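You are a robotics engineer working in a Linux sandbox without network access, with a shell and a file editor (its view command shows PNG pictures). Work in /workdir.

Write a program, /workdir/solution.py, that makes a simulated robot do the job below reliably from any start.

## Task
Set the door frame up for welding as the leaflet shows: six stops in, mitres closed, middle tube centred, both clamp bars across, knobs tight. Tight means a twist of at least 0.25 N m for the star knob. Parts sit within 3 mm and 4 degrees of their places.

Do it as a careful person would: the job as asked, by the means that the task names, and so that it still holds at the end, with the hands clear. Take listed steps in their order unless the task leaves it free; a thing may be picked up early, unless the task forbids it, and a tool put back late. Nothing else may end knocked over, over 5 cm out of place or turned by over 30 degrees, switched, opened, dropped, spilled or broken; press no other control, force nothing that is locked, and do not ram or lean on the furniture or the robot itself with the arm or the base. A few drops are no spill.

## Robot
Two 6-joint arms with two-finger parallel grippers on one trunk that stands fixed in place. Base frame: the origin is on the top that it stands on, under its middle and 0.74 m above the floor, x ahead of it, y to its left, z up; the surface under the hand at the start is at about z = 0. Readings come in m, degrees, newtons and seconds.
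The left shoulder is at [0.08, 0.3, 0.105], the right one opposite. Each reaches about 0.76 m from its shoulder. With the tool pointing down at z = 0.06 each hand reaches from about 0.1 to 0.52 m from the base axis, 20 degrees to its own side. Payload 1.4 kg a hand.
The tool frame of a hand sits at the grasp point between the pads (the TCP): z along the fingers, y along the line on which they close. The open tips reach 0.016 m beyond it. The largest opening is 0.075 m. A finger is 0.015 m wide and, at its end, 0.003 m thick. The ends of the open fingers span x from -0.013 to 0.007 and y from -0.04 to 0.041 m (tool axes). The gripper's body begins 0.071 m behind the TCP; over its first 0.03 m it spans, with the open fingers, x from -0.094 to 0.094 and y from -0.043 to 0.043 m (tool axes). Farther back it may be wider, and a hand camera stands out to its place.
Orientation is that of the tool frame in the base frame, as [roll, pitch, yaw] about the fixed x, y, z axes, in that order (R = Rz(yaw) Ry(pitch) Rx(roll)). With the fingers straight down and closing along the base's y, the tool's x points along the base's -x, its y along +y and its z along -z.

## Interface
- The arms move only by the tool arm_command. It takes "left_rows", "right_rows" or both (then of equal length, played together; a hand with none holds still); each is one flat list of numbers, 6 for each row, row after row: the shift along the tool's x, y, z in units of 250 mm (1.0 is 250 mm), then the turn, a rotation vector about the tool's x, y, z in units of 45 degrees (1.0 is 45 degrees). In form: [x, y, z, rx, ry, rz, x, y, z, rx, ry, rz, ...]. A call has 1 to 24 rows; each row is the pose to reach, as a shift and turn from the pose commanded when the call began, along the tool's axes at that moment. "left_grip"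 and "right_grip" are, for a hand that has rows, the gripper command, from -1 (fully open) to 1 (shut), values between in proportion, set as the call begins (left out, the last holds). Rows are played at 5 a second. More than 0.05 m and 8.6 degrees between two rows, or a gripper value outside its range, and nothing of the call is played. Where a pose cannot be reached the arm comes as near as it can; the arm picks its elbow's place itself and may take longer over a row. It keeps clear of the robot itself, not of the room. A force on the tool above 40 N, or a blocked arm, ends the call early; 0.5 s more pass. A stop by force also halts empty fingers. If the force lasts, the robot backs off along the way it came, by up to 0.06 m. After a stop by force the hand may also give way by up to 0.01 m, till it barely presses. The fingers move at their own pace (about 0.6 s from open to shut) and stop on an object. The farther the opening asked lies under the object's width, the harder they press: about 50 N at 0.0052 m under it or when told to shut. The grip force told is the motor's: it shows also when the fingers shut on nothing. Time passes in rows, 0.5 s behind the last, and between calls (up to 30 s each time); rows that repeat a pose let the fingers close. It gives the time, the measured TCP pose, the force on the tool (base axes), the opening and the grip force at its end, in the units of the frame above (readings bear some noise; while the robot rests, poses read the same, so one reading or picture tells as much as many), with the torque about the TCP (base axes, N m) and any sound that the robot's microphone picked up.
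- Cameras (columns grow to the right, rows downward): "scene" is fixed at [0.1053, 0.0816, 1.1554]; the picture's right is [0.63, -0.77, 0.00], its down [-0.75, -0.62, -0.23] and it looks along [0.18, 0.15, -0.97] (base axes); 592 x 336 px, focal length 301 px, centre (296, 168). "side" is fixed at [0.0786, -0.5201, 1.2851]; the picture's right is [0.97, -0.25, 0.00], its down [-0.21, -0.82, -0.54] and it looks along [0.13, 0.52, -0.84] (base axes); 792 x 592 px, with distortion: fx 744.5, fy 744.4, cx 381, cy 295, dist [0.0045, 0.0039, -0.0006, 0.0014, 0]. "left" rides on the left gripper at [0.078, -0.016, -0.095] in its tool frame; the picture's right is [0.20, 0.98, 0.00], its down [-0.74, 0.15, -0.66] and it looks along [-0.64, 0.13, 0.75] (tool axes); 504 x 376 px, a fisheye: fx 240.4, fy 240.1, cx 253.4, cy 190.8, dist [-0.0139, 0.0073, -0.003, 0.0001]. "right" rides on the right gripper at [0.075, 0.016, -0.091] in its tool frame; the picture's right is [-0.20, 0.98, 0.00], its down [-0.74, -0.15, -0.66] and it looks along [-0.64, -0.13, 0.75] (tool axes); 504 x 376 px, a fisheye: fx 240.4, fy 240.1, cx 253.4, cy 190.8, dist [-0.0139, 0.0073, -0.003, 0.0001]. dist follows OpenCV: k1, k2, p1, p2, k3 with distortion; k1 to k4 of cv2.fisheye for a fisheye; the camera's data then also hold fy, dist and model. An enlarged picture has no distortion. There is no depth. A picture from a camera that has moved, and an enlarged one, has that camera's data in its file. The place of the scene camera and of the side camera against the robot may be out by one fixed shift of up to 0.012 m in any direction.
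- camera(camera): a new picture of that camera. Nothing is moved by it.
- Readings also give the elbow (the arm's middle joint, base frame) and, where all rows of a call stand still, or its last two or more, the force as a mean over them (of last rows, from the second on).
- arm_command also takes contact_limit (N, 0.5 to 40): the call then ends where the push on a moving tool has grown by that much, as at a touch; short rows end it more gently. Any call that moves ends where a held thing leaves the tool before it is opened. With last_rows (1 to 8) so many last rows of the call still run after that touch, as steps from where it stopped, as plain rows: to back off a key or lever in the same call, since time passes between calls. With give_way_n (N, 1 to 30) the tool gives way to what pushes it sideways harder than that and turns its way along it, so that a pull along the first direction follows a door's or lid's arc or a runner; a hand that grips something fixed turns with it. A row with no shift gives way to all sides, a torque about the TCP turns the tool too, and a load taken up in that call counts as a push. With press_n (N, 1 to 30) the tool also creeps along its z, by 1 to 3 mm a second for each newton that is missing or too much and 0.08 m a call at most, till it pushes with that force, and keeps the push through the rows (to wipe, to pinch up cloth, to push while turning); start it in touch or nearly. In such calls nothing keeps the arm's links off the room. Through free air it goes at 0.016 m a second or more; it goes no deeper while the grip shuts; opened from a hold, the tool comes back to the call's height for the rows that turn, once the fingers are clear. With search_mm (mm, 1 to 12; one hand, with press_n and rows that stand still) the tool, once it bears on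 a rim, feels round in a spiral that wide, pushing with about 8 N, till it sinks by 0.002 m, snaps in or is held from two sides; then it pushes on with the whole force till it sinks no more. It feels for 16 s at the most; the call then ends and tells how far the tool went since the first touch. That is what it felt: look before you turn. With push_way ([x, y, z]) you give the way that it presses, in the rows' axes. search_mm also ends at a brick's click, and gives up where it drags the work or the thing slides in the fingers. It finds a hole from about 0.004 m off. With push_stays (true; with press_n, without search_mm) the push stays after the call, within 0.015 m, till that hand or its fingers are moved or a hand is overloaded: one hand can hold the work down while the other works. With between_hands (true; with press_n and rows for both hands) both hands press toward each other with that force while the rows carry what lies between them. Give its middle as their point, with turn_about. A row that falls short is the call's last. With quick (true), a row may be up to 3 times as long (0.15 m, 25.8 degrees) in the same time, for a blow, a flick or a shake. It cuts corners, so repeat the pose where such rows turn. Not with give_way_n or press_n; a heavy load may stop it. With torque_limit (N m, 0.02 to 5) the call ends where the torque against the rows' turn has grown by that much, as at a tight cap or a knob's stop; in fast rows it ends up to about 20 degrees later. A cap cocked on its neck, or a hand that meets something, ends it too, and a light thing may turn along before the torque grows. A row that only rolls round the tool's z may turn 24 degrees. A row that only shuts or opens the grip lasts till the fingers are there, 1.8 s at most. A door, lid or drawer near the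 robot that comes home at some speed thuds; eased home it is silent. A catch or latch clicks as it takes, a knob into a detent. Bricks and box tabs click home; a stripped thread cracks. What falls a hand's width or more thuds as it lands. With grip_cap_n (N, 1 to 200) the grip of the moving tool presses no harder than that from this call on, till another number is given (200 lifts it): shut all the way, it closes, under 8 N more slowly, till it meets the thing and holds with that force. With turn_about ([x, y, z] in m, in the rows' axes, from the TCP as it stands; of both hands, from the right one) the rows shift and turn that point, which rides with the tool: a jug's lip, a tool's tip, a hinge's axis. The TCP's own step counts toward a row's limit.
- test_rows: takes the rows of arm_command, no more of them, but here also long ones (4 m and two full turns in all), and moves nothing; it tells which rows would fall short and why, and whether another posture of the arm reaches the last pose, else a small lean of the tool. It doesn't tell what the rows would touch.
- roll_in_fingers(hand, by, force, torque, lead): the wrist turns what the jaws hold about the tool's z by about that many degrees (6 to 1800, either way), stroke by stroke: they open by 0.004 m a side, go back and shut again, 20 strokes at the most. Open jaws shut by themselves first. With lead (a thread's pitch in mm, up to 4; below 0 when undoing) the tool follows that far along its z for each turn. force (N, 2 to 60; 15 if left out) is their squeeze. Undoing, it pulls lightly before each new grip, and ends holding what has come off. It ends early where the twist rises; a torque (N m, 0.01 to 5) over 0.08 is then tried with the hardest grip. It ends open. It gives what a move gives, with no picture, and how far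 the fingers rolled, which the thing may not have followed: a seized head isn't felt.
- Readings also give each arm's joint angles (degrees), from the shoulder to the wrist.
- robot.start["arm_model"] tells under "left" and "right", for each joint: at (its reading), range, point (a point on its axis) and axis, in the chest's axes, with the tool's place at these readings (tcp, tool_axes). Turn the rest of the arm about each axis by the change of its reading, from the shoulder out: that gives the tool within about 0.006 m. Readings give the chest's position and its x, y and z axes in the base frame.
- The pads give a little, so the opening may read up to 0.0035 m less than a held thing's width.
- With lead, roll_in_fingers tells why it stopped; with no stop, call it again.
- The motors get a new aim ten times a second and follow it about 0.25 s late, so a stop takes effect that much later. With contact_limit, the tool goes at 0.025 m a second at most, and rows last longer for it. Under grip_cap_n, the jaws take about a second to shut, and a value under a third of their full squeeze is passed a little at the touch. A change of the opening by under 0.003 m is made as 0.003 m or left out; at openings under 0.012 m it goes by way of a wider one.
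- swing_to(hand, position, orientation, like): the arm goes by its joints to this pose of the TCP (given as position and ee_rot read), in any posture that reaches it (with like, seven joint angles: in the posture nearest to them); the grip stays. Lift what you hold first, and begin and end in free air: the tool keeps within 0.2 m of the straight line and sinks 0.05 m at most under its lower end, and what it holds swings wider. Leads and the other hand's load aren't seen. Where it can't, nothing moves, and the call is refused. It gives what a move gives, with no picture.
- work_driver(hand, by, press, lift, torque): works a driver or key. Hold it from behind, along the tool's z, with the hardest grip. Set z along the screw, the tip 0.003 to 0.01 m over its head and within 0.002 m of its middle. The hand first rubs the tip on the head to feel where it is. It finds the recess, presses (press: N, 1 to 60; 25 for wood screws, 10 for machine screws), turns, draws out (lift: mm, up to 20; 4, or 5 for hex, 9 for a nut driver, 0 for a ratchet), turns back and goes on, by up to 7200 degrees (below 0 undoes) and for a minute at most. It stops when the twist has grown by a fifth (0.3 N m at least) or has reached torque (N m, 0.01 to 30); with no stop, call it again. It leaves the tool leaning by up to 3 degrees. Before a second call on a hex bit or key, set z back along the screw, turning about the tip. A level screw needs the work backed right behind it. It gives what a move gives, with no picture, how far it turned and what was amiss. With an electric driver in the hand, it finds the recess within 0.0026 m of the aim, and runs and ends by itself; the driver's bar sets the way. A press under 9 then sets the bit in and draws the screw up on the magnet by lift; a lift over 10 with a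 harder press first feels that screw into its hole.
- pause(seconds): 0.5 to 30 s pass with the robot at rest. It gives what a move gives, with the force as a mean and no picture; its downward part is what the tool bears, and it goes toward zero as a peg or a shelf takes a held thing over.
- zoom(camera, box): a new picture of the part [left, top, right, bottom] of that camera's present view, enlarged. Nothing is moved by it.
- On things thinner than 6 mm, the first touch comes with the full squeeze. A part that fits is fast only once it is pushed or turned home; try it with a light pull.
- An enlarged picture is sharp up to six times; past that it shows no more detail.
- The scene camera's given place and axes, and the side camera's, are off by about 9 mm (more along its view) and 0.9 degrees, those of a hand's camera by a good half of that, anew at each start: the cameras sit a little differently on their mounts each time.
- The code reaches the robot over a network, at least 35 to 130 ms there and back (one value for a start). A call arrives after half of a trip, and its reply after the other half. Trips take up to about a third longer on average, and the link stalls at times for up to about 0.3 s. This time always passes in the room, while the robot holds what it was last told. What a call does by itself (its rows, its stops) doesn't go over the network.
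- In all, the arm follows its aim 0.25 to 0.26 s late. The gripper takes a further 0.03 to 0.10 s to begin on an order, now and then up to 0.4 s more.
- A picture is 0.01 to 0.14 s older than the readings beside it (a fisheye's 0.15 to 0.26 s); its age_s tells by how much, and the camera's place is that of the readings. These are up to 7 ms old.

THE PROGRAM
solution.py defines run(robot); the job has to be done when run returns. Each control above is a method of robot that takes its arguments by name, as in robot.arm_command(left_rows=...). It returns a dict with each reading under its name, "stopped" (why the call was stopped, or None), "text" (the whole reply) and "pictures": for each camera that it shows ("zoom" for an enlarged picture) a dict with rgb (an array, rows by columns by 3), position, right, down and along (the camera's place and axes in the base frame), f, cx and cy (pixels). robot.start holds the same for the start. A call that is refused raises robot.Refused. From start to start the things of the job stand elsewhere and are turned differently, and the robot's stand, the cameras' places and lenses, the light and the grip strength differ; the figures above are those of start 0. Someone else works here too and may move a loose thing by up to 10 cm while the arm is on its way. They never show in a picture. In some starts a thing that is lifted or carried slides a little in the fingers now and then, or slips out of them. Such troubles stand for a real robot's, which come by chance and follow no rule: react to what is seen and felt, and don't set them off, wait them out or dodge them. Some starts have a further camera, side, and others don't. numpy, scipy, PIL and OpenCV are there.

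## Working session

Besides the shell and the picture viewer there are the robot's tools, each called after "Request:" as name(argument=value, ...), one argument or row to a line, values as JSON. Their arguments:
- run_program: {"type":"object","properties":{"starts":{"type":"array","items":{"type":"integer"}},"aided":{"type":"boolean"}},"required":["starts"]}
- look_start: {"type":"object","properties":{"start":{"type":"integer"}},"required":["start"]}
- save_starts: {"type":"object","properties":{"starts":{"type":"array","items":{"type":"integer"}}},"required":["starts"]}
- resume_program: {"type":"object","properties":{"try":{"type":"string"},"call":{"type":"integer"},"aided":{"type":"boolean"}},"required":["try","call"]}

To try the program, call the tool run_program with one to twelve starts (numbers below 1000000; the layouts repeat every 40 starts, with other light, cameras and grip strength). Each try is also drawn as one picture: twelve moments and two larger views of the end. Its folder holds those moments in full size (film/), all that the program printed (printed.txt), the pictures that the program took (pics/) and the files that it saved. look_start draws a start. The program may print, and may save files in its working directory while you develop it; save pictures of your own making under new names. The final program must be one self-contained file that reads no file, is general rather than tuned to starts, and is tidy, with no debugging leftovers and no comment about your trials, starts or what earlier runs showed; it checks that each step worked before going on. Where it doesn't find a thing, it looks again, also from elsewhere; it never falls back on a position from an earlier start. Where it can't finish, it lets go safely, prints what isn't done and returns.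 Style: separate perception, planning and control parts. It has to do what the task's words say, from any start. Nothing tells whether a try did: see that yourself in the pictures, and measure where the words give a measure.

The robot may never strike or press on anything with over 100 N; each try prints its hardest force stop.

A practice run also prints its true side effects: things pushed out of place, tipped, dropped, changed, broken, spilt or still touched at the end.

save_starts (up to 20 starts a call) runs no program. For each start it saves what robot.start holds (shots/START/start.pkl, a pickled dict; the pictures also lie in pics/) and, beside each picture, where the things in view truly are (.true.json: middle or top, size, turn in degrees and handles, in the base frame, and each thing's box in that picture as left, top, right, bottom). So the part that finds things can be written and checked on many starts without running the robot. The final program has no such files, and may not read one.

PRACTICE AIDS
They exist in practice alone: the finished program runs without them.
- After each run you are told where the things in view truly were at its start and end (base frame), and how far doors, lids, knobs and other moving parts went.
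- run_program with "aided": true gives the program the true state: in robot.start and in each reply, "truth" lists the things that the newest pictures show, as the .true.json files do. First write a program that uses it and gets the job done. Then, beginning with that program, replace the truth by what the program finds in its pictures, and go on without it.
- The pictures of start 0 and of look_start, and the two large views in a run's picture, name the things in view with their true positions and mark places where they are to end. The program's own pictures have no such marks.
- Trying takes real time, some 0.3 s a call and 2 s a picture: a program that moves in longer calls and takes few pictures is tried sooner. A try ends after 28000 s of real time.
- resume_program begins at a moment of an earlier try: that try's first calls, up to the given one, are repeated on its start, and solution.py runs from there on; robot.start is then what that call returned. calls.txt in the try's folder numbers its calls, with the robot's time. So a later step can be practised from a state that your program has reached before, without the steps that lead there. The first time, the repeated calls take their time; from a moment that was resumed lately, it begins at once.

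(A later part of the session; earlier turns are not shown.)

View /workdir/tmp/a.png

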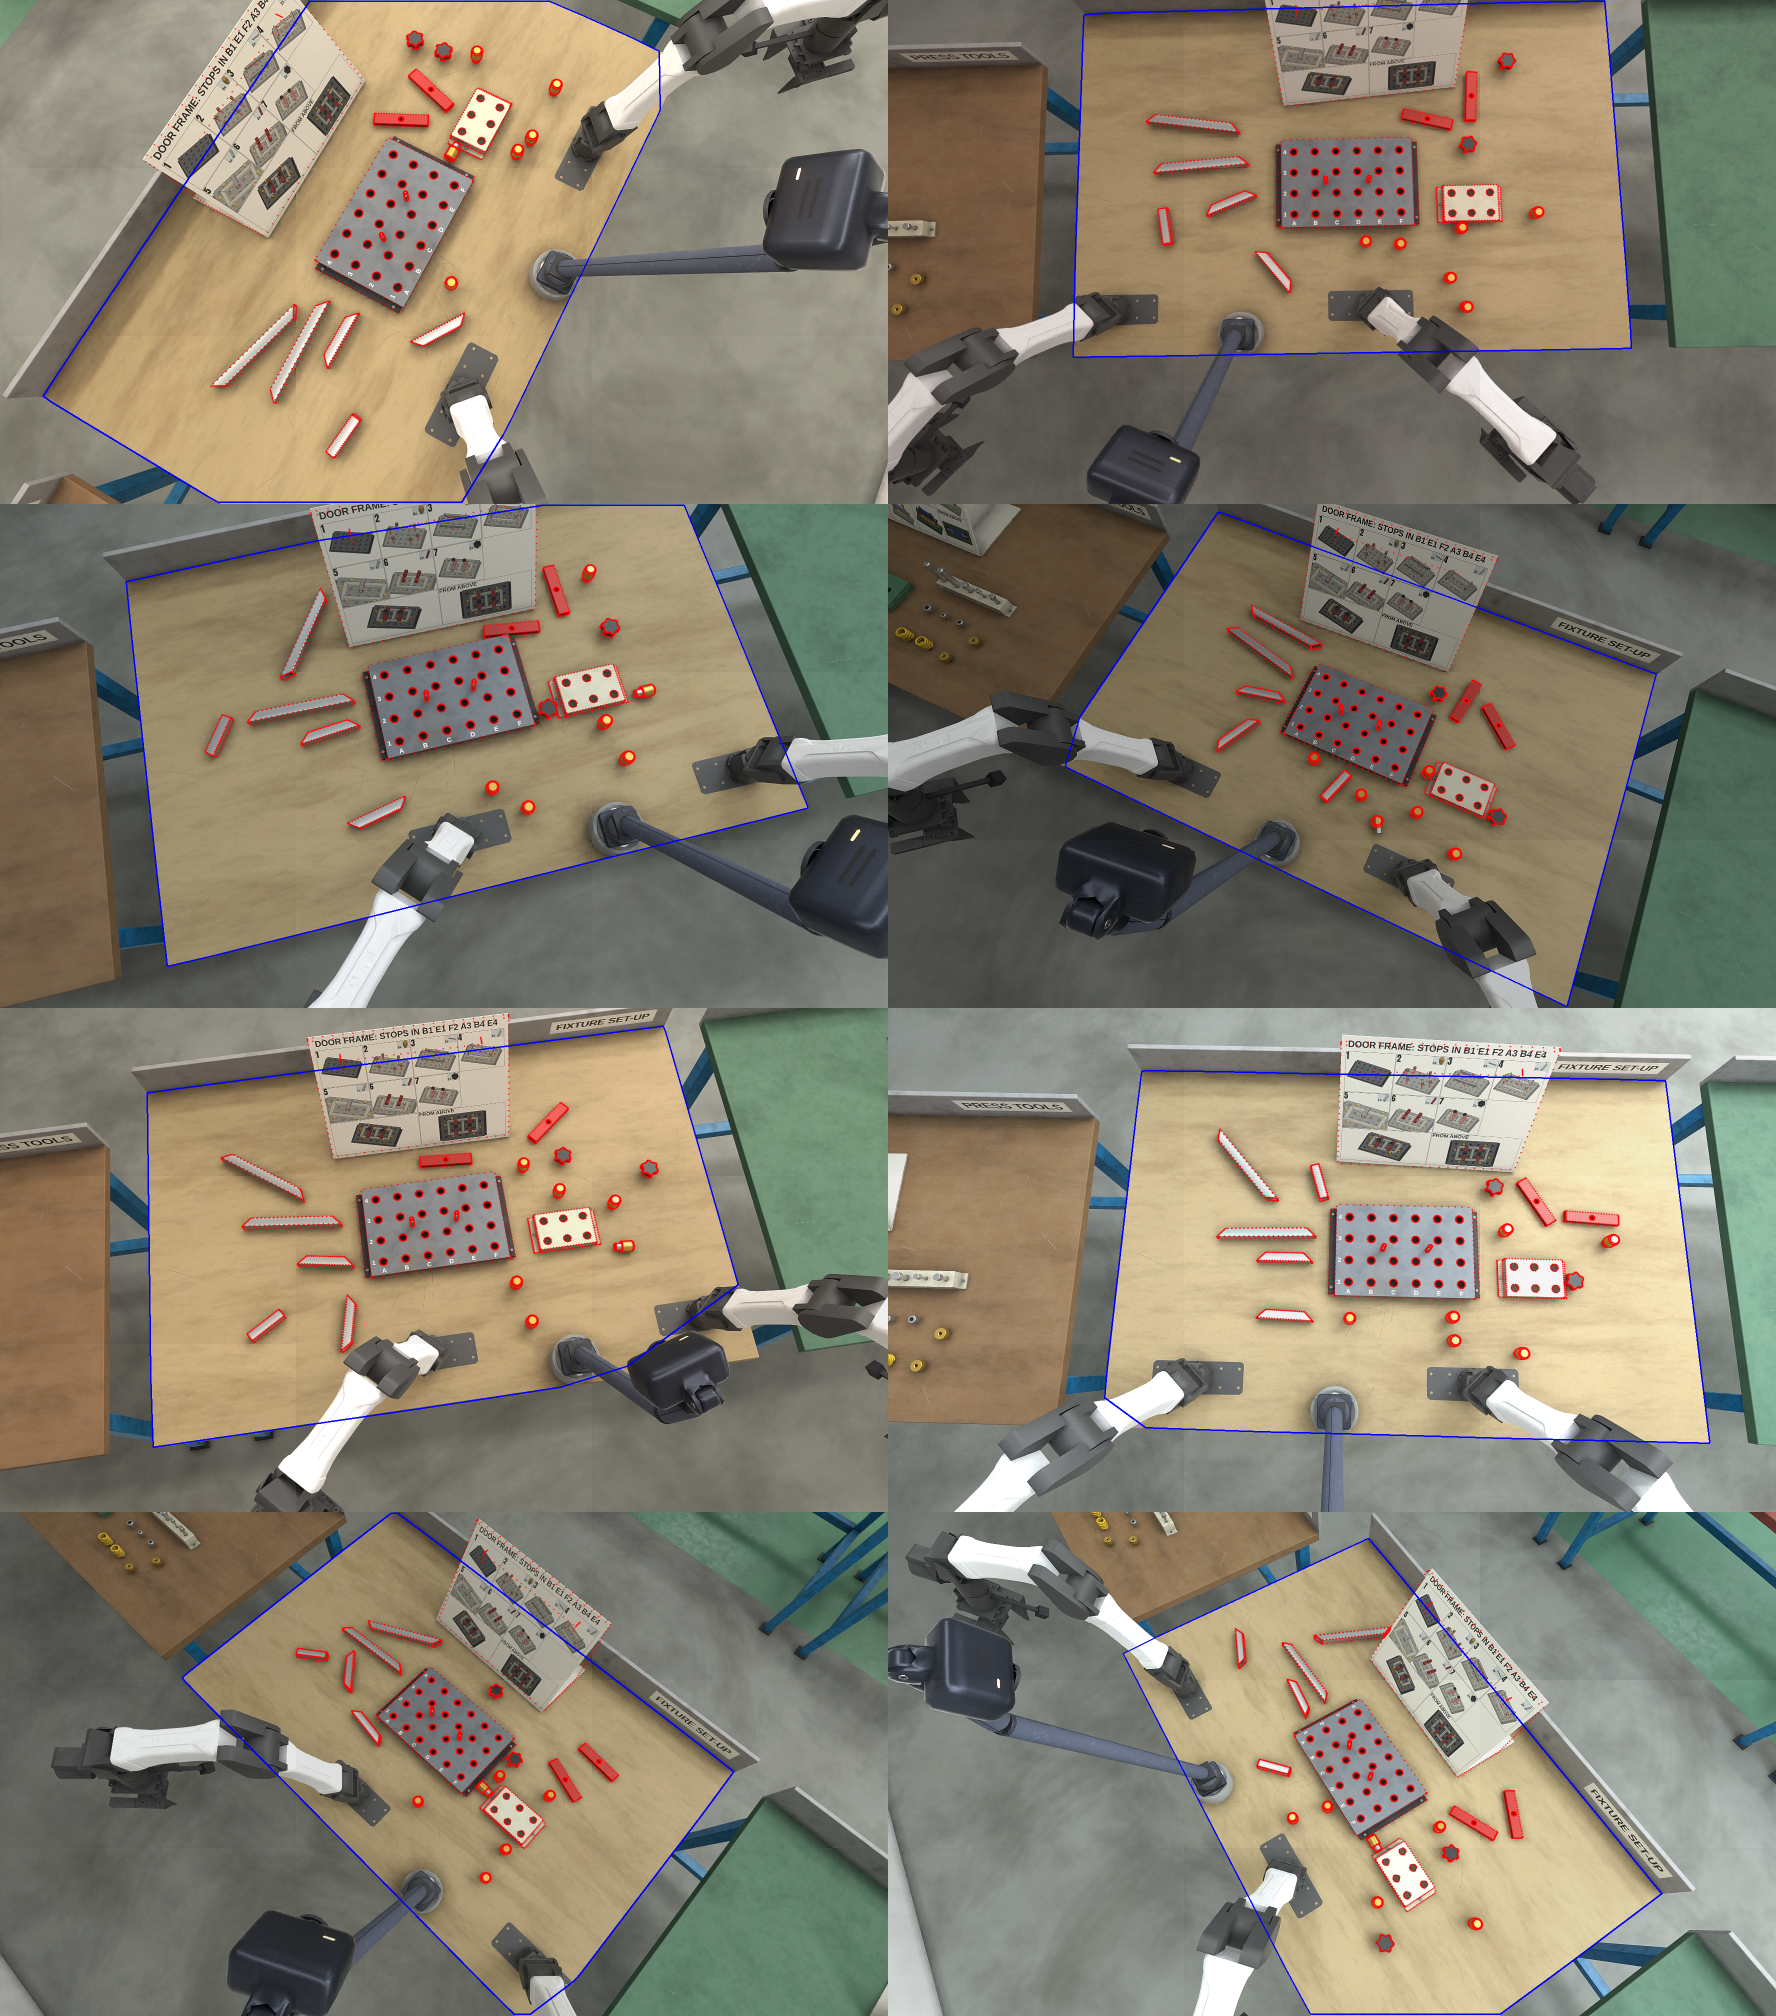

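```bash
cd /workdir && ls src dev && wc -l src/*.py && cat src/00_head.py src/05_shape.py src/10_things.py
```

```text
dev:
cam0.py
dims.py
e1.py
e2.py
e3.py
e4.py
e5.py
e6.py
e7.py
e8.py
kin.py
kin2.py
kin3.py
kin4.py
kin5.py
kin6.py
lib.py
old_control.py
pl.py
reg.py
tsurvey.py
x0.py
x1.py
x2.py

src:
00_head.py
05_shape.py
10_things.py
20_kin.py
25_world.py
30_view.py
31_fit.py
32_plate.py
34_survey.py
   97 src/00_head.py
  112 src/05_shape.py
  119 src/10_things.py
  118 src/20_kin.py
   50 src/25_world.py
  100 src/30_view.py
   87 src/31_fit.py
  102 src/32_plate.py
  125 src/34_survey.py
  910 total
"""Sets a door frame up on a welding plate: stops, frame tubes, middle tube, clamp bars, knobs.

Lengths are in metres, joint angles in degrees, poses are 4 x 4 matrices in the base frame.
The parts of this file: geometry, models of the things and of the robot, perception,
planning, control, and the job that puts them to use.
"""
import functools
import itertools

import cv2
import numpy as np
from scipy.ndimage import gaussian_filter1d, grey_dilation
from scipy.spatial import ConvexHull
from scipy.spatial.transform import Rotation

MM = 0.001
X, Y, Z = np.eye(3)


class Trouble(Exception):
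    """A step did not work; the job looks again and tries anew."""


# ======================================================================================
# Geometry
# ======================================================================================

def pose(position=(0, 0, 0), rotation=np.eye(3)):
    """Pose, or stack of poses, from positions and rotation matrices."""
    position = np.asarray(position, float)
    out = np.zeros(np.broadcast_shapes(position.shape[:-1], rotation.shape[:-2]) + (4, 4))
    out[..., :3, :3], out[..., :3, 3], out[..., 3, 3] = rotation, position, 1
    return out


def turn(axis, degrees):
    """Pose, or stack of poses, that turns about a unit axis through the origin."""
    angle = np.radians(np.asarray(degrees, float))[..., None, None]
    cross = np.cross(np.eye(3), axis)
    return pose(rotation=np.eye(3) + np.sin(angle) * cross + (1 - np.cos(angle)) * cross @ cross)


def inverse(T):
    back = np.swapaxes(T[..., :3, :3], -1, -2)
    return pose(-(back @ T[..., :3, 3:])[..., 0], back)


def apply(T, points):
    """Points (n x 3) carried by a pose, or by each of a stack of poses."""
    return points @ np.swapaxes(T[..., :3, :3], -1, -2) + T[..., None, :3, 3]


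def small_move(step):
    """Pose from a shift and a rotation vector in radians."""
    return pose(step[:3], cv2.Rodrigues(np.array(step[3:6], float))[0])


def as_step(T):
    """Shift and rotation vector of a pose, or of a stack of poses."""
    return np.concatenate([T[..., :3, 3], Rotation.from_matrix(T[..., :3, :3]).as_rotvec()], -1)


def raised(T, height):
    return pose(np.multiply.outer(height, Z)) @ T


def norm(vectors):
    return np.linalg.norm(vectors, axis=-1)


def unit(vectors):
    return vectors / (norm(vectors)[..., None] + 1e-12)


def heading(vector):
    return np.degrees(np.arctan2(vector[..., 1], vector[..., 0]))


def angle_between(a, b):
    return np.degrees(np.arccos(np.clip((unit(a) * unit(b)).sum(-1), -1, 1)))


def ring(radius, count=32):
    angle = np.arange(count) * 2 * np.pi / count
    return radius * np.stack([np.cos(angle), np.sin(angle)], 1)


def at_height(outline, z):
    outline = np.asarray(outline, float)
    return np.concatenate([outline, np.full(outline.shape[:-1] + (1,), z)], -1)


def lattice(*ranges):
    """All combinations of the given values, one to a row."""
    return np.stack(np.meshgrid(*ranges, indexing='ij'), -1).reshape(-1, len(ranges)).astype(float)


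def oblong(x_from, x_to, y_from, y_to):
    return np.array([[x_from, y_from], [x_to, y_from], [x_to, y_to], [x_from, y_to]], float)


class Solid:
    """The convex hull of some points."""

    def __init__(self, points):
        hull = ConvexHull(points.reshape(-1, 3))
        self.corners, self.triangles = hull.points[hull.vertices], hull.points[hull.simplices]
        self.low, self.high = hull.min_bound, hull.max_bound
        box = np.c_[np.r_[-np.eye(3), np.eye(3)], np.r_[self.low, -self.high]]
        self.planes = np.unique(np.r_[hull.equations, box].round(6), axis=0)

    def distance(self, points):
        """How far points lie outside, at least; negative inside."""
        return (points @ self.planes[:, :3].T + self.planes[:, 3]).max(-1)

    def hides(self, eye, points):
        """Whether the sight lines to the points cut through more than the skin."""
        ways = unit(eye - points)
        outside = points @ self.planes[:, :3].T + self.planes[:, 3]
        slope = ways @ self.planes[:, :3].T + 1e-9
        enter = np.where(slope < 0, -outside / slope, 0).max(1)
        leave = np.where(slope > 0, -outside / slope, 1e3).min(1)
        return np.minimum(leave, norm(eye - points)) - np.maximum(enter, 0) > 2.5 * MM


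def loft(*levels):
    """Outlines (anticlockwise; clockwise for a hole), each with its height, in millimetres."""
    return np.array([at_height(outline, z) for outline, z in levels]) * MM


def edge_marks(rings):
    """Marks along the edges of a loft: for each its place, its direction and the two faces' normals."""
    following = np.roll(rings, -1, 1)
    sides = unit(np.cross(following[:-1] - rings[1:], following[1:] - rings[:-1]))
    faces = np.concatenate([[0 * sides[0] - Z], sides, [0 * sides[0] + Z]])
    level_edges = np.stack([rings, following, faces[:-1], faces[1:]], 2)
    upright_edges = np.stack([rings[:-1], rings[1:], np.roll(sides, 1, 1), sides], 2)
    marks = []
    for start, end, one, other in np.concatenate([level_edges, upright_edges]).reshape(-1, 4, 3):
        count = int(np.clip(norm(end - start) / (2 * MM), 1, 20))
        marks += [[start + (end - start) * (i + 0.5) / count, unit(end - start), one, other] for i in range(count)]
    return np.array(marks)


class Shape:
    """A rigid thing made of lofts, with holes that only show as edges."""

    def __init__(self, *lofts, holes=()):
        self.solids, self.lofts = [Solid(rings) for rings in lofts], [*lofts, *holes]
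        self.corners = np.concatenate([solid.corners for solid in self.solids])
        self.reach = norm(self.corners).max()

    def marks(self):
        return np.concatenate([edge_marks(rings) for rings in self.lofts])

    def skin(self):
        """Points all over the surface, about 6 mm apart."""
        points = [self.corners]
        for triangle in np.concatenate([solid.triangles for solid in self.solids]):
            count = int(norm(triangle - np.roll(triangle, 1, 0)).max() / (4 * MM)) + 1
            shares = lattice(range(count + 1), range(count + 1)) / count
            shares = shares[shares.sum(1) <= 1]
            points.append(triangle[0] + shares @ (triangle[1:] - triangle[0]))
        points = np.concatenate(points)
        return np.r_[self.corners, points[np.unique((points / (6 * MM)).round(), axis=0, return_index=True)[1]]]

    def edges_seen_from(self, eye):
        """The marks on outlines and on sharp creases that face an eye."""
        facing = (self.marks[:, 2:] * unit(eye - self.marks[:, :1])).sum(-1)
        outline = facing.prod(1) < 0
        crease = (facing > 0.15).all(1) & (angle_between(self.marks[:, 2], self.marks[:, 3]) > 35)
        return self.marks[outline | crease, :2]


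class Body:
    """A shape at a pose."""

    def __init__(self, shape, at):
        self.shape, self.pose = shape, at

    @property
    def position(self):
        return self.pose[:3, 3]

    @property
    def corners(self):
        return apply(self.pose, self.shape.corners)

    def may_hide(self, eye, other):
        line = other.position - eye
        closest = eye + line * np.clip((self.position - eye) @ line / (line @ line), 0, 1)
        return norm(closest - self.position) < self.shape.reach + other.shape.reach

    def hides(self, eye, points):
        local = apply(inverse(self.pose), np.r_[[eye], points])
        return np.any([solid.hides(local[0], local[1:]) for solid in self.shape.solids], 0)

    def distance(self, points, limit):
        """How far points lie outside, up to a limit."""
        local = apply(inverse(self.pose), points)
        out = np.full(len(points), limit)
        for solid in self.shape.solids:
            near = ((local > solid.low - limit) & (local < solid.high + limit)).all(1)
            out[near] = np.minimum(out[near], solid.distance(local[near]))
        return out


# ======================================================================================
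# Models of the things
# ======================================================================================

def block(x_from, x_to, y_from, y_to, z_from, z_to):
    outline = oblong(x_from, x_to, y_from, y_to)
    return loft((outline, z_from), (outline, z_to))


def lathe(*profile, at=(0, 0), count=32):
    """A round loft from radii, each with its height."""
    return loft(*((ring(radius, count) + at, z) for radius, z in profile))


def bore(*profile, at=(0, 0)):
    return lathe(*profile, at=at, count=16)[:, ::-1]


def tube(length, mitre):
    """A square tube along x; its long side faces +y."""
    def outline(inset):
        outer, inner = length / 2 - inset * mitre / 20, length / 2 - mitre + inset * mitre / 20
        return [[-inner, inset - 10], [inner, inset - 10], [outer, 10 - inset], [-outer, 10 - inset]]
    return Shape(loft((outline(1), -10), (outline(0), -9), (outline(0), 9), (outline(1), 10)))


def star_knob():
    star = ring(1, 48) * (17.8 + 2.2 * np.cos(np.arange(48) * np.pi / 4))[:, None]
    return Shape(lathe((9, -14.5), (9, 1.5)), loft((star, 1.5), (star, 13.2), (0.93 * star, 14.5)))


# The plate's frame lies in the middle of its top: x from row 1 to row 4, y from column F to A.
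PLATE_TOP = 0.023
HOLE_NAMES = [column + row for column in 'ABCDEF' for row in '1234']
HOLES = at_height(lattice(2.5 - np.arange(6), np.arange(4) - 1.5)[:, ::-1] * 0.05, 0)
STUDS, STUD_TOP = np.array([[0, 0.05, 0], [0, -0.05, 0]]), 0.0445
PLATE = Shape(block(-105, 105, -155, 155, -17, 0), block(-100, 100, -169, 169, -23, -17),
              holes=[bore((8.1, -17), (8.1, -1), (9.1, 0), at=hole[:2] / MM) for hole in HOLES])
STUD = Shape(lathe((3.8, 0), (3.8, 43.5), (3, STUD_TOP / MM), count=16))
RACK_TOP = 0.022
RACK_HOLES = at_height(lattice([-0.024, 0.024], [-0.045, 0, 0.045]), 0)
RACK = Shape(block(-42, 42, -64, 64, -19, 0), block(-42, 42, -76, 76, -22, -19),
             holes=[bore((8.5, -15), (8.5, 0), at=hole[:2] / MM) for hole in RACK_HOLES])
# The leaflet's frame lies in the middle of its board's lower edge, x pointing under the board.
LEAFLET = Shape(loft((oblong(0, 140, -210, 210), 0), (oblong(132, 140, -210, 210), 265)),
                loft((oblong(100, 193, -150, 150), 0), (oblong(100, 140, -150, 150), 230)))

STOP_SHAPE = Shape(lathe((6.5, -20.5), (8, -19), (8, -5.5)), lathe((12, -5.5), (12, 18), (9.5, 20.5)))
BAR_SHAPE = Shape(block(-60, 60, -12, 12, -6, 6), holes=[bore((5.75, -6), (4.75, -5), (4.75, 5), (5.75, 6))])


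TOOL_DOWN = turn(Y, 180)


def spins(count):
    return turn(Z, np.arange(count) * 360 / count)


def resting(shape, tilt):
    """The pose of a shape that rests on the level 0 with a given tilt."""
    return raised(tilt, -apply(tilt, shape.corners)[:, 2].min())


class Kind:
    """What is known of one kind of loose part. Its frame lies in its middle, z up as it is used.

    patch   length and width of its coloured patch seen from above
    rests   the ways it can lie, each with the turns to try when it is looked for; the usual way first
    twins   turns that leave its look the same
    grasps  poses of the tool in its frame, with the jaws' width and the cost of each
    """
    PAD = 8 * MM    # from the TCP on to the middle of the pads' ends

    def __init__(self, name, shape, colour, patch, rests, twins, sides, leans, backs, alongs=(0,), height=0):
        self.name, self.shape, self.colour, self.patch = name, shape, colour, np.array(patch) * MM
        self.rests = [(resting(shape, tilt), np.array(turns)) for tilt, turns in rests]
        self.twins = spins(twins)
        side, lean, back, along = lattice(range(len(sides)), leans, backs, alongs).T
        yaw, width = np.array(sides, float)[side.astype(int)].T
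        self.grasps = (pose(np.c_[along, 0 * along, height + 0 * along] * MM) @ turn(Z, yaw) @ TOOL_DOWN
                       @ turn(Y, lean) @ pose(-np.outer(self.PAD + back * MM, Z)))
        self.widths = width * MM
        self.costs = (along / 30) ** 2 + 0.1 * (back - min(backs)) + 0.1 * (width - width.min())


UPRIGHT, ALL_ROUND = np.eye(4), range(0, 360, 30)
BOTH_WAYS, LEANS = ((0, 20), (180, 20)), (-30, -20, -10, 0, 10, 20, 30, 38, 45)
MITRED_RESTS = ((UPRIGHT, (0, 180)), (turn(X, -90), (0,)), (turn(X, 90), (0,)))
STOP = Kind('stop', STOP_SHAPE, 'brass', (24, 24),
            ((UPRIGHT, (0,)), (turn(Y, 90), ALL_ROUND), (turn(Y, 180), (0,))),
            24, ((0, 24),), range(-180, 180, 5), (0, 3), height=6.5)
LONG_TUBE = Kind('long tube', tube(224, 20), 'steel', (204, 20), MITRED_RESTS,
                 1, BOTH_WAYS, LEANS, (1, 5), (-40, -20, 0, 20, 40))
SHORT_TUBE = Kind('short tube', tube(124, 20), 'steel', (104, 20), MITRED_RESTS,
                  1, BOTH_WAYS, LEANS, (1, 5), (-24, -12, 0, 12, 24))
MIDDLE_TUBE = Kind('middle tube', tube(84, 0), 'steel', (84, 20), ((UPRIGHT, (0,)),),
                   2, BOTH_WAYS[:1], LEANS, (1, 5), (-20, -10, 0, 10, 20))
BAR = Kind('clamp bar', BAR_SHAPE, 'red', (120, 24), ((UPRIGHT, (0,)), (turn(X, 90), (0,))),
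           2, ((0, 24),), LEANS, (4.5, 7.5), (-45, -30, -15, 0, 15, 30, 45))
KNOB = Kind('star knob', star_knob(), 'dark', (34, 34),
            ((UPRIGHT, (0, 20, 40)), (turn(Y, 61) @ turn(Z, 30), ALL_ROUND), (turn(Y, 180), (0, 20, 40))),
            6, ((0, 36), (30, 40)), range(-180, 180, 10), (0, 3), height=8)


def seat(x, y, z, yaw=0):
    return pose(np.array([x, y, z]) * MM) @ turn(Z, yaw)


# The leaflet's steps in their order: each kind with its seats in the plate's frame.
STEPS = (
    (STOP, {name: pose(HOLES[HOLE_NAMES.index(name)] + 5.5 * MM * Z) for name in ('B1', 'E1', 'F2', 'A3', 'B4', 'E4')}),
    (LONG_TUBE, {'row 4': seat(52.5, 0, 10, -90), 'row 1': seat(-52.5, 0, 10, 90)}),
    (SHORT_TUBE, {'column A': seat(0, 102, 10), 'column F': seat(0, -102, 10, 180)}),
    (MIDDLE_TUBE, {'the middle': seat(0, 0, 10)}),
    (BAR, {'the left stud': seat(0, 50, 26), 'the right stud': seat(0, -50, 26)}),
    (KNOB, {'the left stud': seat(0, 50, 46.5), 'the right stud': seat(0, -50, 46.5)}),
)
```

```bash
cd /workdir && cat src/20_kin.py src/25_world.py src/30_view.py src/31_fit.py
```

```text
# ======================================================================================
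# Model of the robot
# ======================================================================================

HANDS = {'left': -1, 'right': 1}            # the arms are mirror images
SHOULDER_OUT, SHOULDER_UP = 0.02, 0.105
UPPER_ARM, FOREARM, WRIST = 0.26403, 0.25224, 0.074
ELBOW_BEND = 13.762
WRIST_TO_TCP = np.array([0.044, 0, 0.1663])
JOINT_MIN = np.array([-148, -88, 2, -88, 2, -118.0])
JOINT_MAX = np.array([173, 118, 175, 88, 178, 118.0])
PARKED = np.array([-135, 10, 78, 80, 90, 0.0])
FULL_OPENING = 0.075
# In millimetres: a height along the tool's z, the finger's back edge in x and its thickness there.
FINGER_PROFILE = ((-66, -98, 30), (-55, -98, 27), (-42, -66, 21), (-13, -33, 8), (16, -7, 3))
FINGER_FRONT = 7


def arm_foot(hand):
    return np.array([0.06, -0.3 * HANDS[hand], 0])


def arm_points(hand, q):
    """Shoulder, elbow, wrist and wrist roll joint for joint angles q."""
    azimuth = np.radians(HANDS[hand] * q[..., 0])
    out = np.stack([np.cos(azimuth), np.sin(azimuth), 0 * azimuth], -1)
    points = [arm_foot(hand) + SHOULDER_OUT * out + SHOULDER_UP * Z]
    pitches = np.radians(np.cumsum(q[..., 1:4], -1) - [0, ELBOW_BEND, 0])
    for i, length in enumerate((UPPER_ARM, FOREARM, WRIST)):
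        pitch = pitches[..., i, None]
        points.append(points[-1] + length * (np.sin(pitch) * out + np.cos(pitch) * Z))
    return points


def tool_pose(hand, q):
    side = HANDS[hand]
    axes = (turn(Z, side * q[..., 0]) @ turn(Y, q[..., 1:4].sum(-1))
            @ turn(X, side * (q[..., 4] - 90)) @ turn(Z, side * q[..., 5]))
    return pose(arm_points(hand, q)[-1]) @ axes @ pose(WRIST_TO_TCP)


def joint_angles(hand, T):
    """Joint angles with the elbow up for tool poses T; not a number where out of reach."""
    side = HANDS[hand]
    wrist = T[..., :3, 3] - T[..., :3, :3] @ WRIST_TO_TCP - arm_foot(hand) - SHOULDER_UP * Z
    azimuth = heading(wrist)
    M = turn(Z, -azimuth) @ T
    pitch = np.arctan2(M[..., 0, 2], M[..., 2, 2]) % (2 * np.pi)
    out = norm(wrist[..., :2]) - SHOULDER_OUT - WRIST * np.sin(pitch)
    up = wrist[..., 2] - WRIST * np.cos(pitch)
    cosine = (out ** 2 + up ** 2 - UPPER_ARM ** 2 - FOREARM ** 2) / (2 * UPPER_ARM * FOREARM)
    bend = np.arccos(np.where(abs(cosine) < 1, cosine, np.nan))
    shoulder = np.degrees(np.arctan2(out, up) - np.arctan2(FOREARM * np.sin(bend), UPPER_ARM + FOREARM * cosine))
    elbow = np.degrees(bend) + ELBOW_BEND
    sideways = np.degrees(np.arcsin(np.clip(M[..., 1, 2], -1, 1)))
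    roll = np.degrees(np.arctan2(M[..., 1, 0], M[..., 1, 1]))
    return np.stack([side * azimuth, shoulder, elbow, np.degrees(pitch) - shoulder - elbow,
                     90 - side * sideways, side * roll], -1)


def joint_room(q):
    """Degrees left to the nearest joint limit or to the stretched elbow; negative if out of reach."""
    low = np.maximum(JOINT_MIN, [-180, -30, ELBOW_BEND + 14, -180, 0, -180])
    return np.nan_to_num(np.minimum(q - low, JOINT_MAX - q).min(-1), nan=-99)


@functools.lru_cache(maxsize=64)
def hand_shape(hand, opening):
    """The fingers at an opening in whole millimetres, the gripper's body and the camera, in the tool frame."""
    half, side = opening / 2, 16 * HANDS[hand]
    finger = loft(*((oblong(back, FINGER_FRONT, half, half + thickness), z) for z, back, thickness in FINGER_PROFILE))
    fingers = [part[i:i + 2] for part in (finger, finger * [1, -1, 1]) for i in range(len(finger) - 1)]
    return Shape(*fingers, block(-98, 7, -half - 30, half + 30, -71, -65), block(-95, 5, -47, 47, -92, -71),
                 lathe((31, -200), (31, -92), at=(-44, 0), count=12), block(0, 72, -12, 12, -128, -104),
                 block(68, 104, side - 18, side + 18, -127, -91))


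class ArmModel:
    """Where an arm and its camera truly are at given joint readings."""

    def __init__(self, hand, mount):
        self.hand = hand
        self.zero = np.zeros(6)         # true minus read joint angles
        self.foot = np.eye(4)           # how far the arm as a whole is out
        self.mount = mount              # the camera in the tool frame
        self.fix = np.eye(4)            # a correction from sight that holds for nearby postures

    def tool(self, q):
        return self.fix @ self.foot @ tool_pose(self.hand, q + self.zero)

    def solve(self, tool):
        return joint_angles(self.hand, inverse(self.fix @ self.foot) @ tool) - self.zero

    def links(self, q):
        """Points along the middle of the arm from the elbow on."""
        _, elbow, wrist, roll = arm_points(self.hand, q + self.zero)
        line = np.concatenate([np.linspace(elbow, wrist, 7, axis=-2), np.linspace(wrist, roll, 3, axis=-2)], -2)
        return apply(self.foot, line)

    def jacobian(self, q, point):
        """Shift (m) and turn (degrees) of a point that rides with the tool, per degree of each joint."""
        moved = self.tool(q + 0.01 * np.eye(6)) @ inverse(self.tool(q))
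        shift = apply(moved, point[None])[:, 0] - point
        return np.concatenate([shift, np.degrees(as_step(moved)[:, 3:])], 1).T / 0.01

    def trunk(self, q=None):
        """The arm's base, and with joint angles its links, as a body."""
        lofts = [block(-36, 36, -100, 100, 0, 6), lathe((45, 0), (50, 150), count=12)]
        if q is not None:
            joints = np.array(arm_points(self.hand, q)) - arm_foot(self.hand)
            ball = lathe((35, -45), (52, 0), (35, 45), count=8)
            lofts += [np.concatenate([one + ball, other + ball]) for one, other in zip(joints, joints[1:])]
        return Body(Shape(*lofts), pose(arm_foot(self.hand)))


POLE = Body(Shape(lathe((52, 0), (52, 40), count=12), lathe((35, 40), (35, 600), count=12)), np.eye(4))


# ======================================================================================
# Model of the workplace
# ======================================================================================

class Part(Body):
    """A loose part; seat names its place on the plate once it is there."""

    def __init__(self, kind, at):
        super().__init__(kind.shape, at)
        self.kind, self.seat = kind, None


class World:
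    """What has been found on the table so far."""

    def __init__(self, plate):
        self.plate = Body(PLATE, plate)
        self.rack, self.leaflet, self.wall = None, None, None
        self.table = plate[:2, 3] + oblong(-0.25, 0.25, -0.45, 0.45)    # an outline
        self.parts = []

    @property
    def studs(self):
        return [Body(STUD, self.plate.pose @ pose(at)) for at in STUDS]

    def bodies(self, without=None):
        known = [self.plate, *self.studs, self.rack, self.leaflet, self.wall, POLE, *self.parts]
        return [body for body in known if body is not None and body is not without]

    def level_under(self, point):
        """Height of the table, the plate or the rack at a point."""
        tops = [body.position[2] for body in (self.plate, self.rack)
                if body is not None and body.distance(at_height([point[:2]], body.position[2] - MM), MM)[0] < 0]
        return max(tops, default=0.0)

    def room_on_table(self, point):
        return cv2.pointPolygonTest(self.table.astype(np.float32), (float(point[0]), float(point[1])), True)


def clearance(points, bodies, limit=0.02):
    """How far points lie from the nearest body, up to a limit."""
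    flat = points.reshape(-1, 3)
    low, high, out = flat.min(0) - limit, flat.max(0) + limit, np.full(len(flat), limit)
    for body in bodies:
        corners = body.corners
        if (corners.max(0) > low).all() and (corners.min(0) < high).all():
            out = np.minimum(out, body.distance(flat, limit))
    return out.reshape(points.shape[:-1])


# ======================================================================================
# Perception
# ======================================================================================

class View:
    """A picture with its camera. The pose's x is the picture's right, y its down, z its view."""

    def __init__(self, picture, camera=None):
        self.picture, self.rgb = picture, picture['rgb']
        axes = np.stack([picture['right'], picture['down'], picture['along']], 1)
        self.given = pose(picture['position'], Rotation.from_matrix(axes).as_matrix())
        self.camera = self.given if camera is None else camera
        self.focal = np.array([picture['f'], picture.get('fy', picture['f'])])
        self.centre = np.array([picture['cx'], picture['cy']]) - 0.5
        self.size = np.array(self.rgb.shape[1::-1])
        self.fisheye = picture['dist'] if picture.get('model') == 'fisheye' else None

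    @property
    def eye(self):
        return self.camera[:3, 3]

    def tones(self):
        """Brightness and two colour differences, against the picture's usual brightness."""
        rgb = cv2.GaussianBlur(self.rgb.astype(np.float32), (0, 0), 0.8) / (np.median(self.rgb) + 10)
        return (rgb @ np.array([[1, 3, 2], [1, -3, 2], [1, 0, -4]]) / 3).astype(np.float32)

    def _bend(self, angle):
        return np.polyval(np.r_[self.fisheye[::-1], 1], angle ** 2)

    def pixels(self, points):
        local = (points - self.eye) @ self.camera[:3, :3]
        if self.fisheye is None:
            flat = local[..., :2] / np.maximum(local[..., 2:], 1e-3)
        else:
            angle = np.arctan2(norm(local[..., :2]), local[..., 2])
            flat = unit(local[..., :2]) * (angle * self._bend(angle))[..., None]
        return self.centre + self.focal * flat

    def rays(self, pixels):
        flat = (np.asarray(pixels, float) - self.centre) / self.focal
        if self.fisheye is None:
            return unit(at_height(flat, 1)) @ self.camera[:3, :3].T
        angle = norm(flat)
        for _ in range(3):
            angle = norm(flat) / self._bend(angle)
        local = np.concatenate([unit(flat) * np.sin(angle)[..., None], np.cos(angle)[..., None]], -1)
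        return local @ self.camera[:3, :3].T

    def on_level(self, pixels, z):
        """Where the pixels' rays meet the level z."""
        rays = self.rays(pixels)
        return self.eye + rays * ((z - self.eye[2]) / np.minimum(rays[..., 2:], -1e-3))

    def shows(self, pixels, border=2):
        return ((pixels >= border) & (pixels <= self.size - 1 - border)).all(-1)

    def pixel_size(self, points):
        return norm(points - self.eye) / self.focal[0]


def sample(image, pixels):
    """Image values at pixels (rows x columns x 2)."""
    pixels = pixels.astype(np.float32)
    return cv2.remap(image, pixels[..., 0], pixels[..., 1], cv2.INTER_LINEAR, borderMode=cv2.BORDER_REPLICATE)


def robust_solve(misses, spread, scale, rounds):
    """Gauss-Newton fit of unknowns with given spreads that plays down misses over scale.

    The function misses sets the unknowns as it goes. Returns its last result.
    """
    spread = np.asarray(spread, float)
    x, left = np.zeros(len(spread)), misses(0 * spread)
    for index in range(rounds):
        if index < 4:
            J = np.stack([misses(x + step) - left for step in np.diag(spread * 1e-3)], 1) * 1e3
        weight = 1 / (1 + (left / (scale * (20 if index == 0 else 1))) ** 2)
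        x = x - spread * np.linalg.solve(J.T @ (J * weight[:, None]) + np.eye(len(x)), J.T @ (weight * left) + x / spread)
        left = misses(x)
    return left


def stitch(whole, tiles, scale):
    """One large picture from enlarged tiles of a camera's picture, evened out in brightness."""
    size = np.array(whole['rgb'].shape[1::-1]) * scale
    big = dict(whole, f=whole['f'] * scale, cx=whole['cx'] * scale, cy=whole['cy'] * scale)
    coarse = cv2.resize(whole['rgb'], tuple(size))
    big['rgb'] = coarse.copy()
    for tile in tiles:
        ratio = big['f'] / tile['f']
        move = np.array([[ratio, 0, big['cx'] - 0.5 - ratio * (tile['cx'] - 0.5)],
                         [0, ratio, big['cy'] - 0.5 - ratio * (tile['cy'] - 0.5)]])
        placed = cv2.warpAffine(tile['rgb'], move, tuple(size), borderMode=cv2.BORDER_REPLICATE)
        covered = cv2.warpAffine(np.ones(tile['rgb'].shape[:2], np.uint8), move, tuple(size), flags=cv2.INTER_NEAREST) > 0
        gain = coarse[covered].mean(0) / placed[covered].mean(0)
        big['rgb'][covered] = np.minimum(placed[covered] * gain, 255)
    return big


# ---- fitting shapes to edges

def visible_marks(body, view, others):
    """Places and directions of the body's edge marks that a view should show."""
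    marks = body.shape.edges_seen_from(apply(inverse(body.pose), view.eye[None])[0])
    points, ways = apply(body.pose, marks[:, 0]), marks[:, 1] @ body.pose[:3, :3].T
    keep = view.shows(view.pixels(points), 4)
    for other in [body, *others]:
        if keep.any() and other.may_hide(view.eye, body):
            keep[keep] = ~other.hides(view.eye, points[keep])
    return points[keep], ways[keep]


def edges_across(view, points, ways, reach):
    """Looks for edges on lines across marks. Returns the lines' directions, and offsets and strengths along them."""
    pixels = view.pixels(points)
    along = unit(view.pixels(points + 0.1 * MM * ways) - pixels)
    across = along[:, ::-1] * [1, -1]
    offsets = np.arange(-reach - 1.0, reach + 2)
    lines = pixels[:, None] + offsets[:, None] * across[:, None]
    left, middle, right = (sample(view.tones, lines + side * along[:, None]) for side in (-1.5, 0, 1.5))
    slope = norm(np.gradient(left + middle + right, axis=1)) / 3
    before, here, after = slope[:, :-2], slope[:, 1:-1], slope[:, 2:]
    clean = np.maximum(here - norm(right - left)[:, 1:-1] / 3, 0)
    strength = clean ** 2 / (clean ** 2 + 0.025 ** 2) * (here > before) * (here >= after) * view.shows(lines[:, 1:-1])
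    exact = offsets[1:-1] + np.clip(0.5 * (before - after) / np.minimum(before + after - 2 * here, -1e-9), -0.5, 0.5)
    return across, exact, strength


def fit_body(body, views, spread, others=(), axes=np.eye(3), search=True):
    """Moves a body until its edges lie on those in the views.

    spread holds how far it may be out (m and degrees) along and about the given axes.
    Returns the pose and the share of the visible edge marks that found an edge.
    """
    spread = np.r_[spread[:3], np.radians(spread[3:])]
    frame = pose(body.position, axes)
    start, moved, x = inverse(frame) @ body.pose, Body(body.shape, body.pose), np.zeros(6)
    for stage in ('wide', 'near', 'fine') if search else ('near', 'fine'):
        seen = [(view, *visible_marks(moved, view, others)) for view in views]
        seen = [entry for entry in seen if len(entry[1])]
        if sum(len(points) for _, points, _ in seen) < 12:
            return body.pose, 0.0
        nudged = [frame @ small_move((x + step) * spread) @ start @ inverse(moved.pose) for step in 0.01 * np.eye(6)]
        shifts = [(view.pixels(apply(np.array(nudged), points)) - view.pixels(points)) / 0.01 for view, points, _ in seen]
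        swing = np.median(np.sqrt((np.concatenate(shifts, 1) ** 2).sum((0, 2)) / 2))
        reach = int(np.clip(3.5 * swing, 8, 120)) if stage == 'wide' else 8
        across, offsets, strength = map(np.concatenate, zip(*(edges_across(*entry, reach) for entry in seen)))
        J = (np.concatenate(shifts, 1) * across).sum(-1).T
        if stage == 'wide':
            x = x + best_guess(J, strength, swing)
        else:
            step, share = snap(J, offsets, strength, x, (3, 2, 1.5) if stage == 'near' else (1.5, 1.2, 1, 1))
            x = x + step
        moved.pose = frame @ small_move(x * spread) @ start
    return moved.pose, share


def best_guess(J, strength, swing):
    """Random search, narrowing in, for the move that lays most marks on edges."""
    rng, reach = np.random.default_rng(0), strength.shape[1] // 2
    few = slice(None, None, 1 + len(J) // 250)
    J, strength = J[few], strength[few]
    guesses, scatter = np.zeros((1, 6)), 1.3
    for count in (4000, 1500, 1000, 600):
        blur = max(0.22 * scatter * swing, 1.2)
        steps = np.arange(-int(2 * blur), int(2 * blur) + 1)
        near = grey_dilation(strength, structure=-(steps[None] / (2 * blur)) ** 2)
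        guesses = np.r_[guesses, guesses[rng.integers(len(guesses), size=count)] + scatter * rng.normal(size=(count, 6))]
        places = np.clip((guesses @ J.T).round().astype(int) + reach, 0, 2 * reach)
        score = near[np.arange(len(J)), places].mean(1) - 0.004 * (guesses ** 2).sum(1)
        guesses, scatter = guesses[np.argsort(-score)[:count // 60]], scatter / 3
    return guesses[0]


def snap(J, offsets, strength, x, blurs):
    """Pulls each mark to the edges near it, by least squares. Returns the move and the share of marks on an edge."""
    step = np.zeros(6)
    for blur in np.repeat(blurs, 3):
        pull = strength * np.exp(-0.5 * ((offsets - (J @ step)[:, None]) / blur) ** 2)
        total = pull.sum(1)
        weight = total / (total + 0.3) / (blur ** 2 * 4)
        aim = (pull * offsets).sum(1) / (total + 1e-9)
        step = np.linalg.solve(J.T @ (J * weight[:, None]) + np.eye(6), J.T @ (weight * aim) - x)
    return step, (strength * (abs(offsets - (J @ step)[:, None]) < 1.5)).max(1).mean()
```

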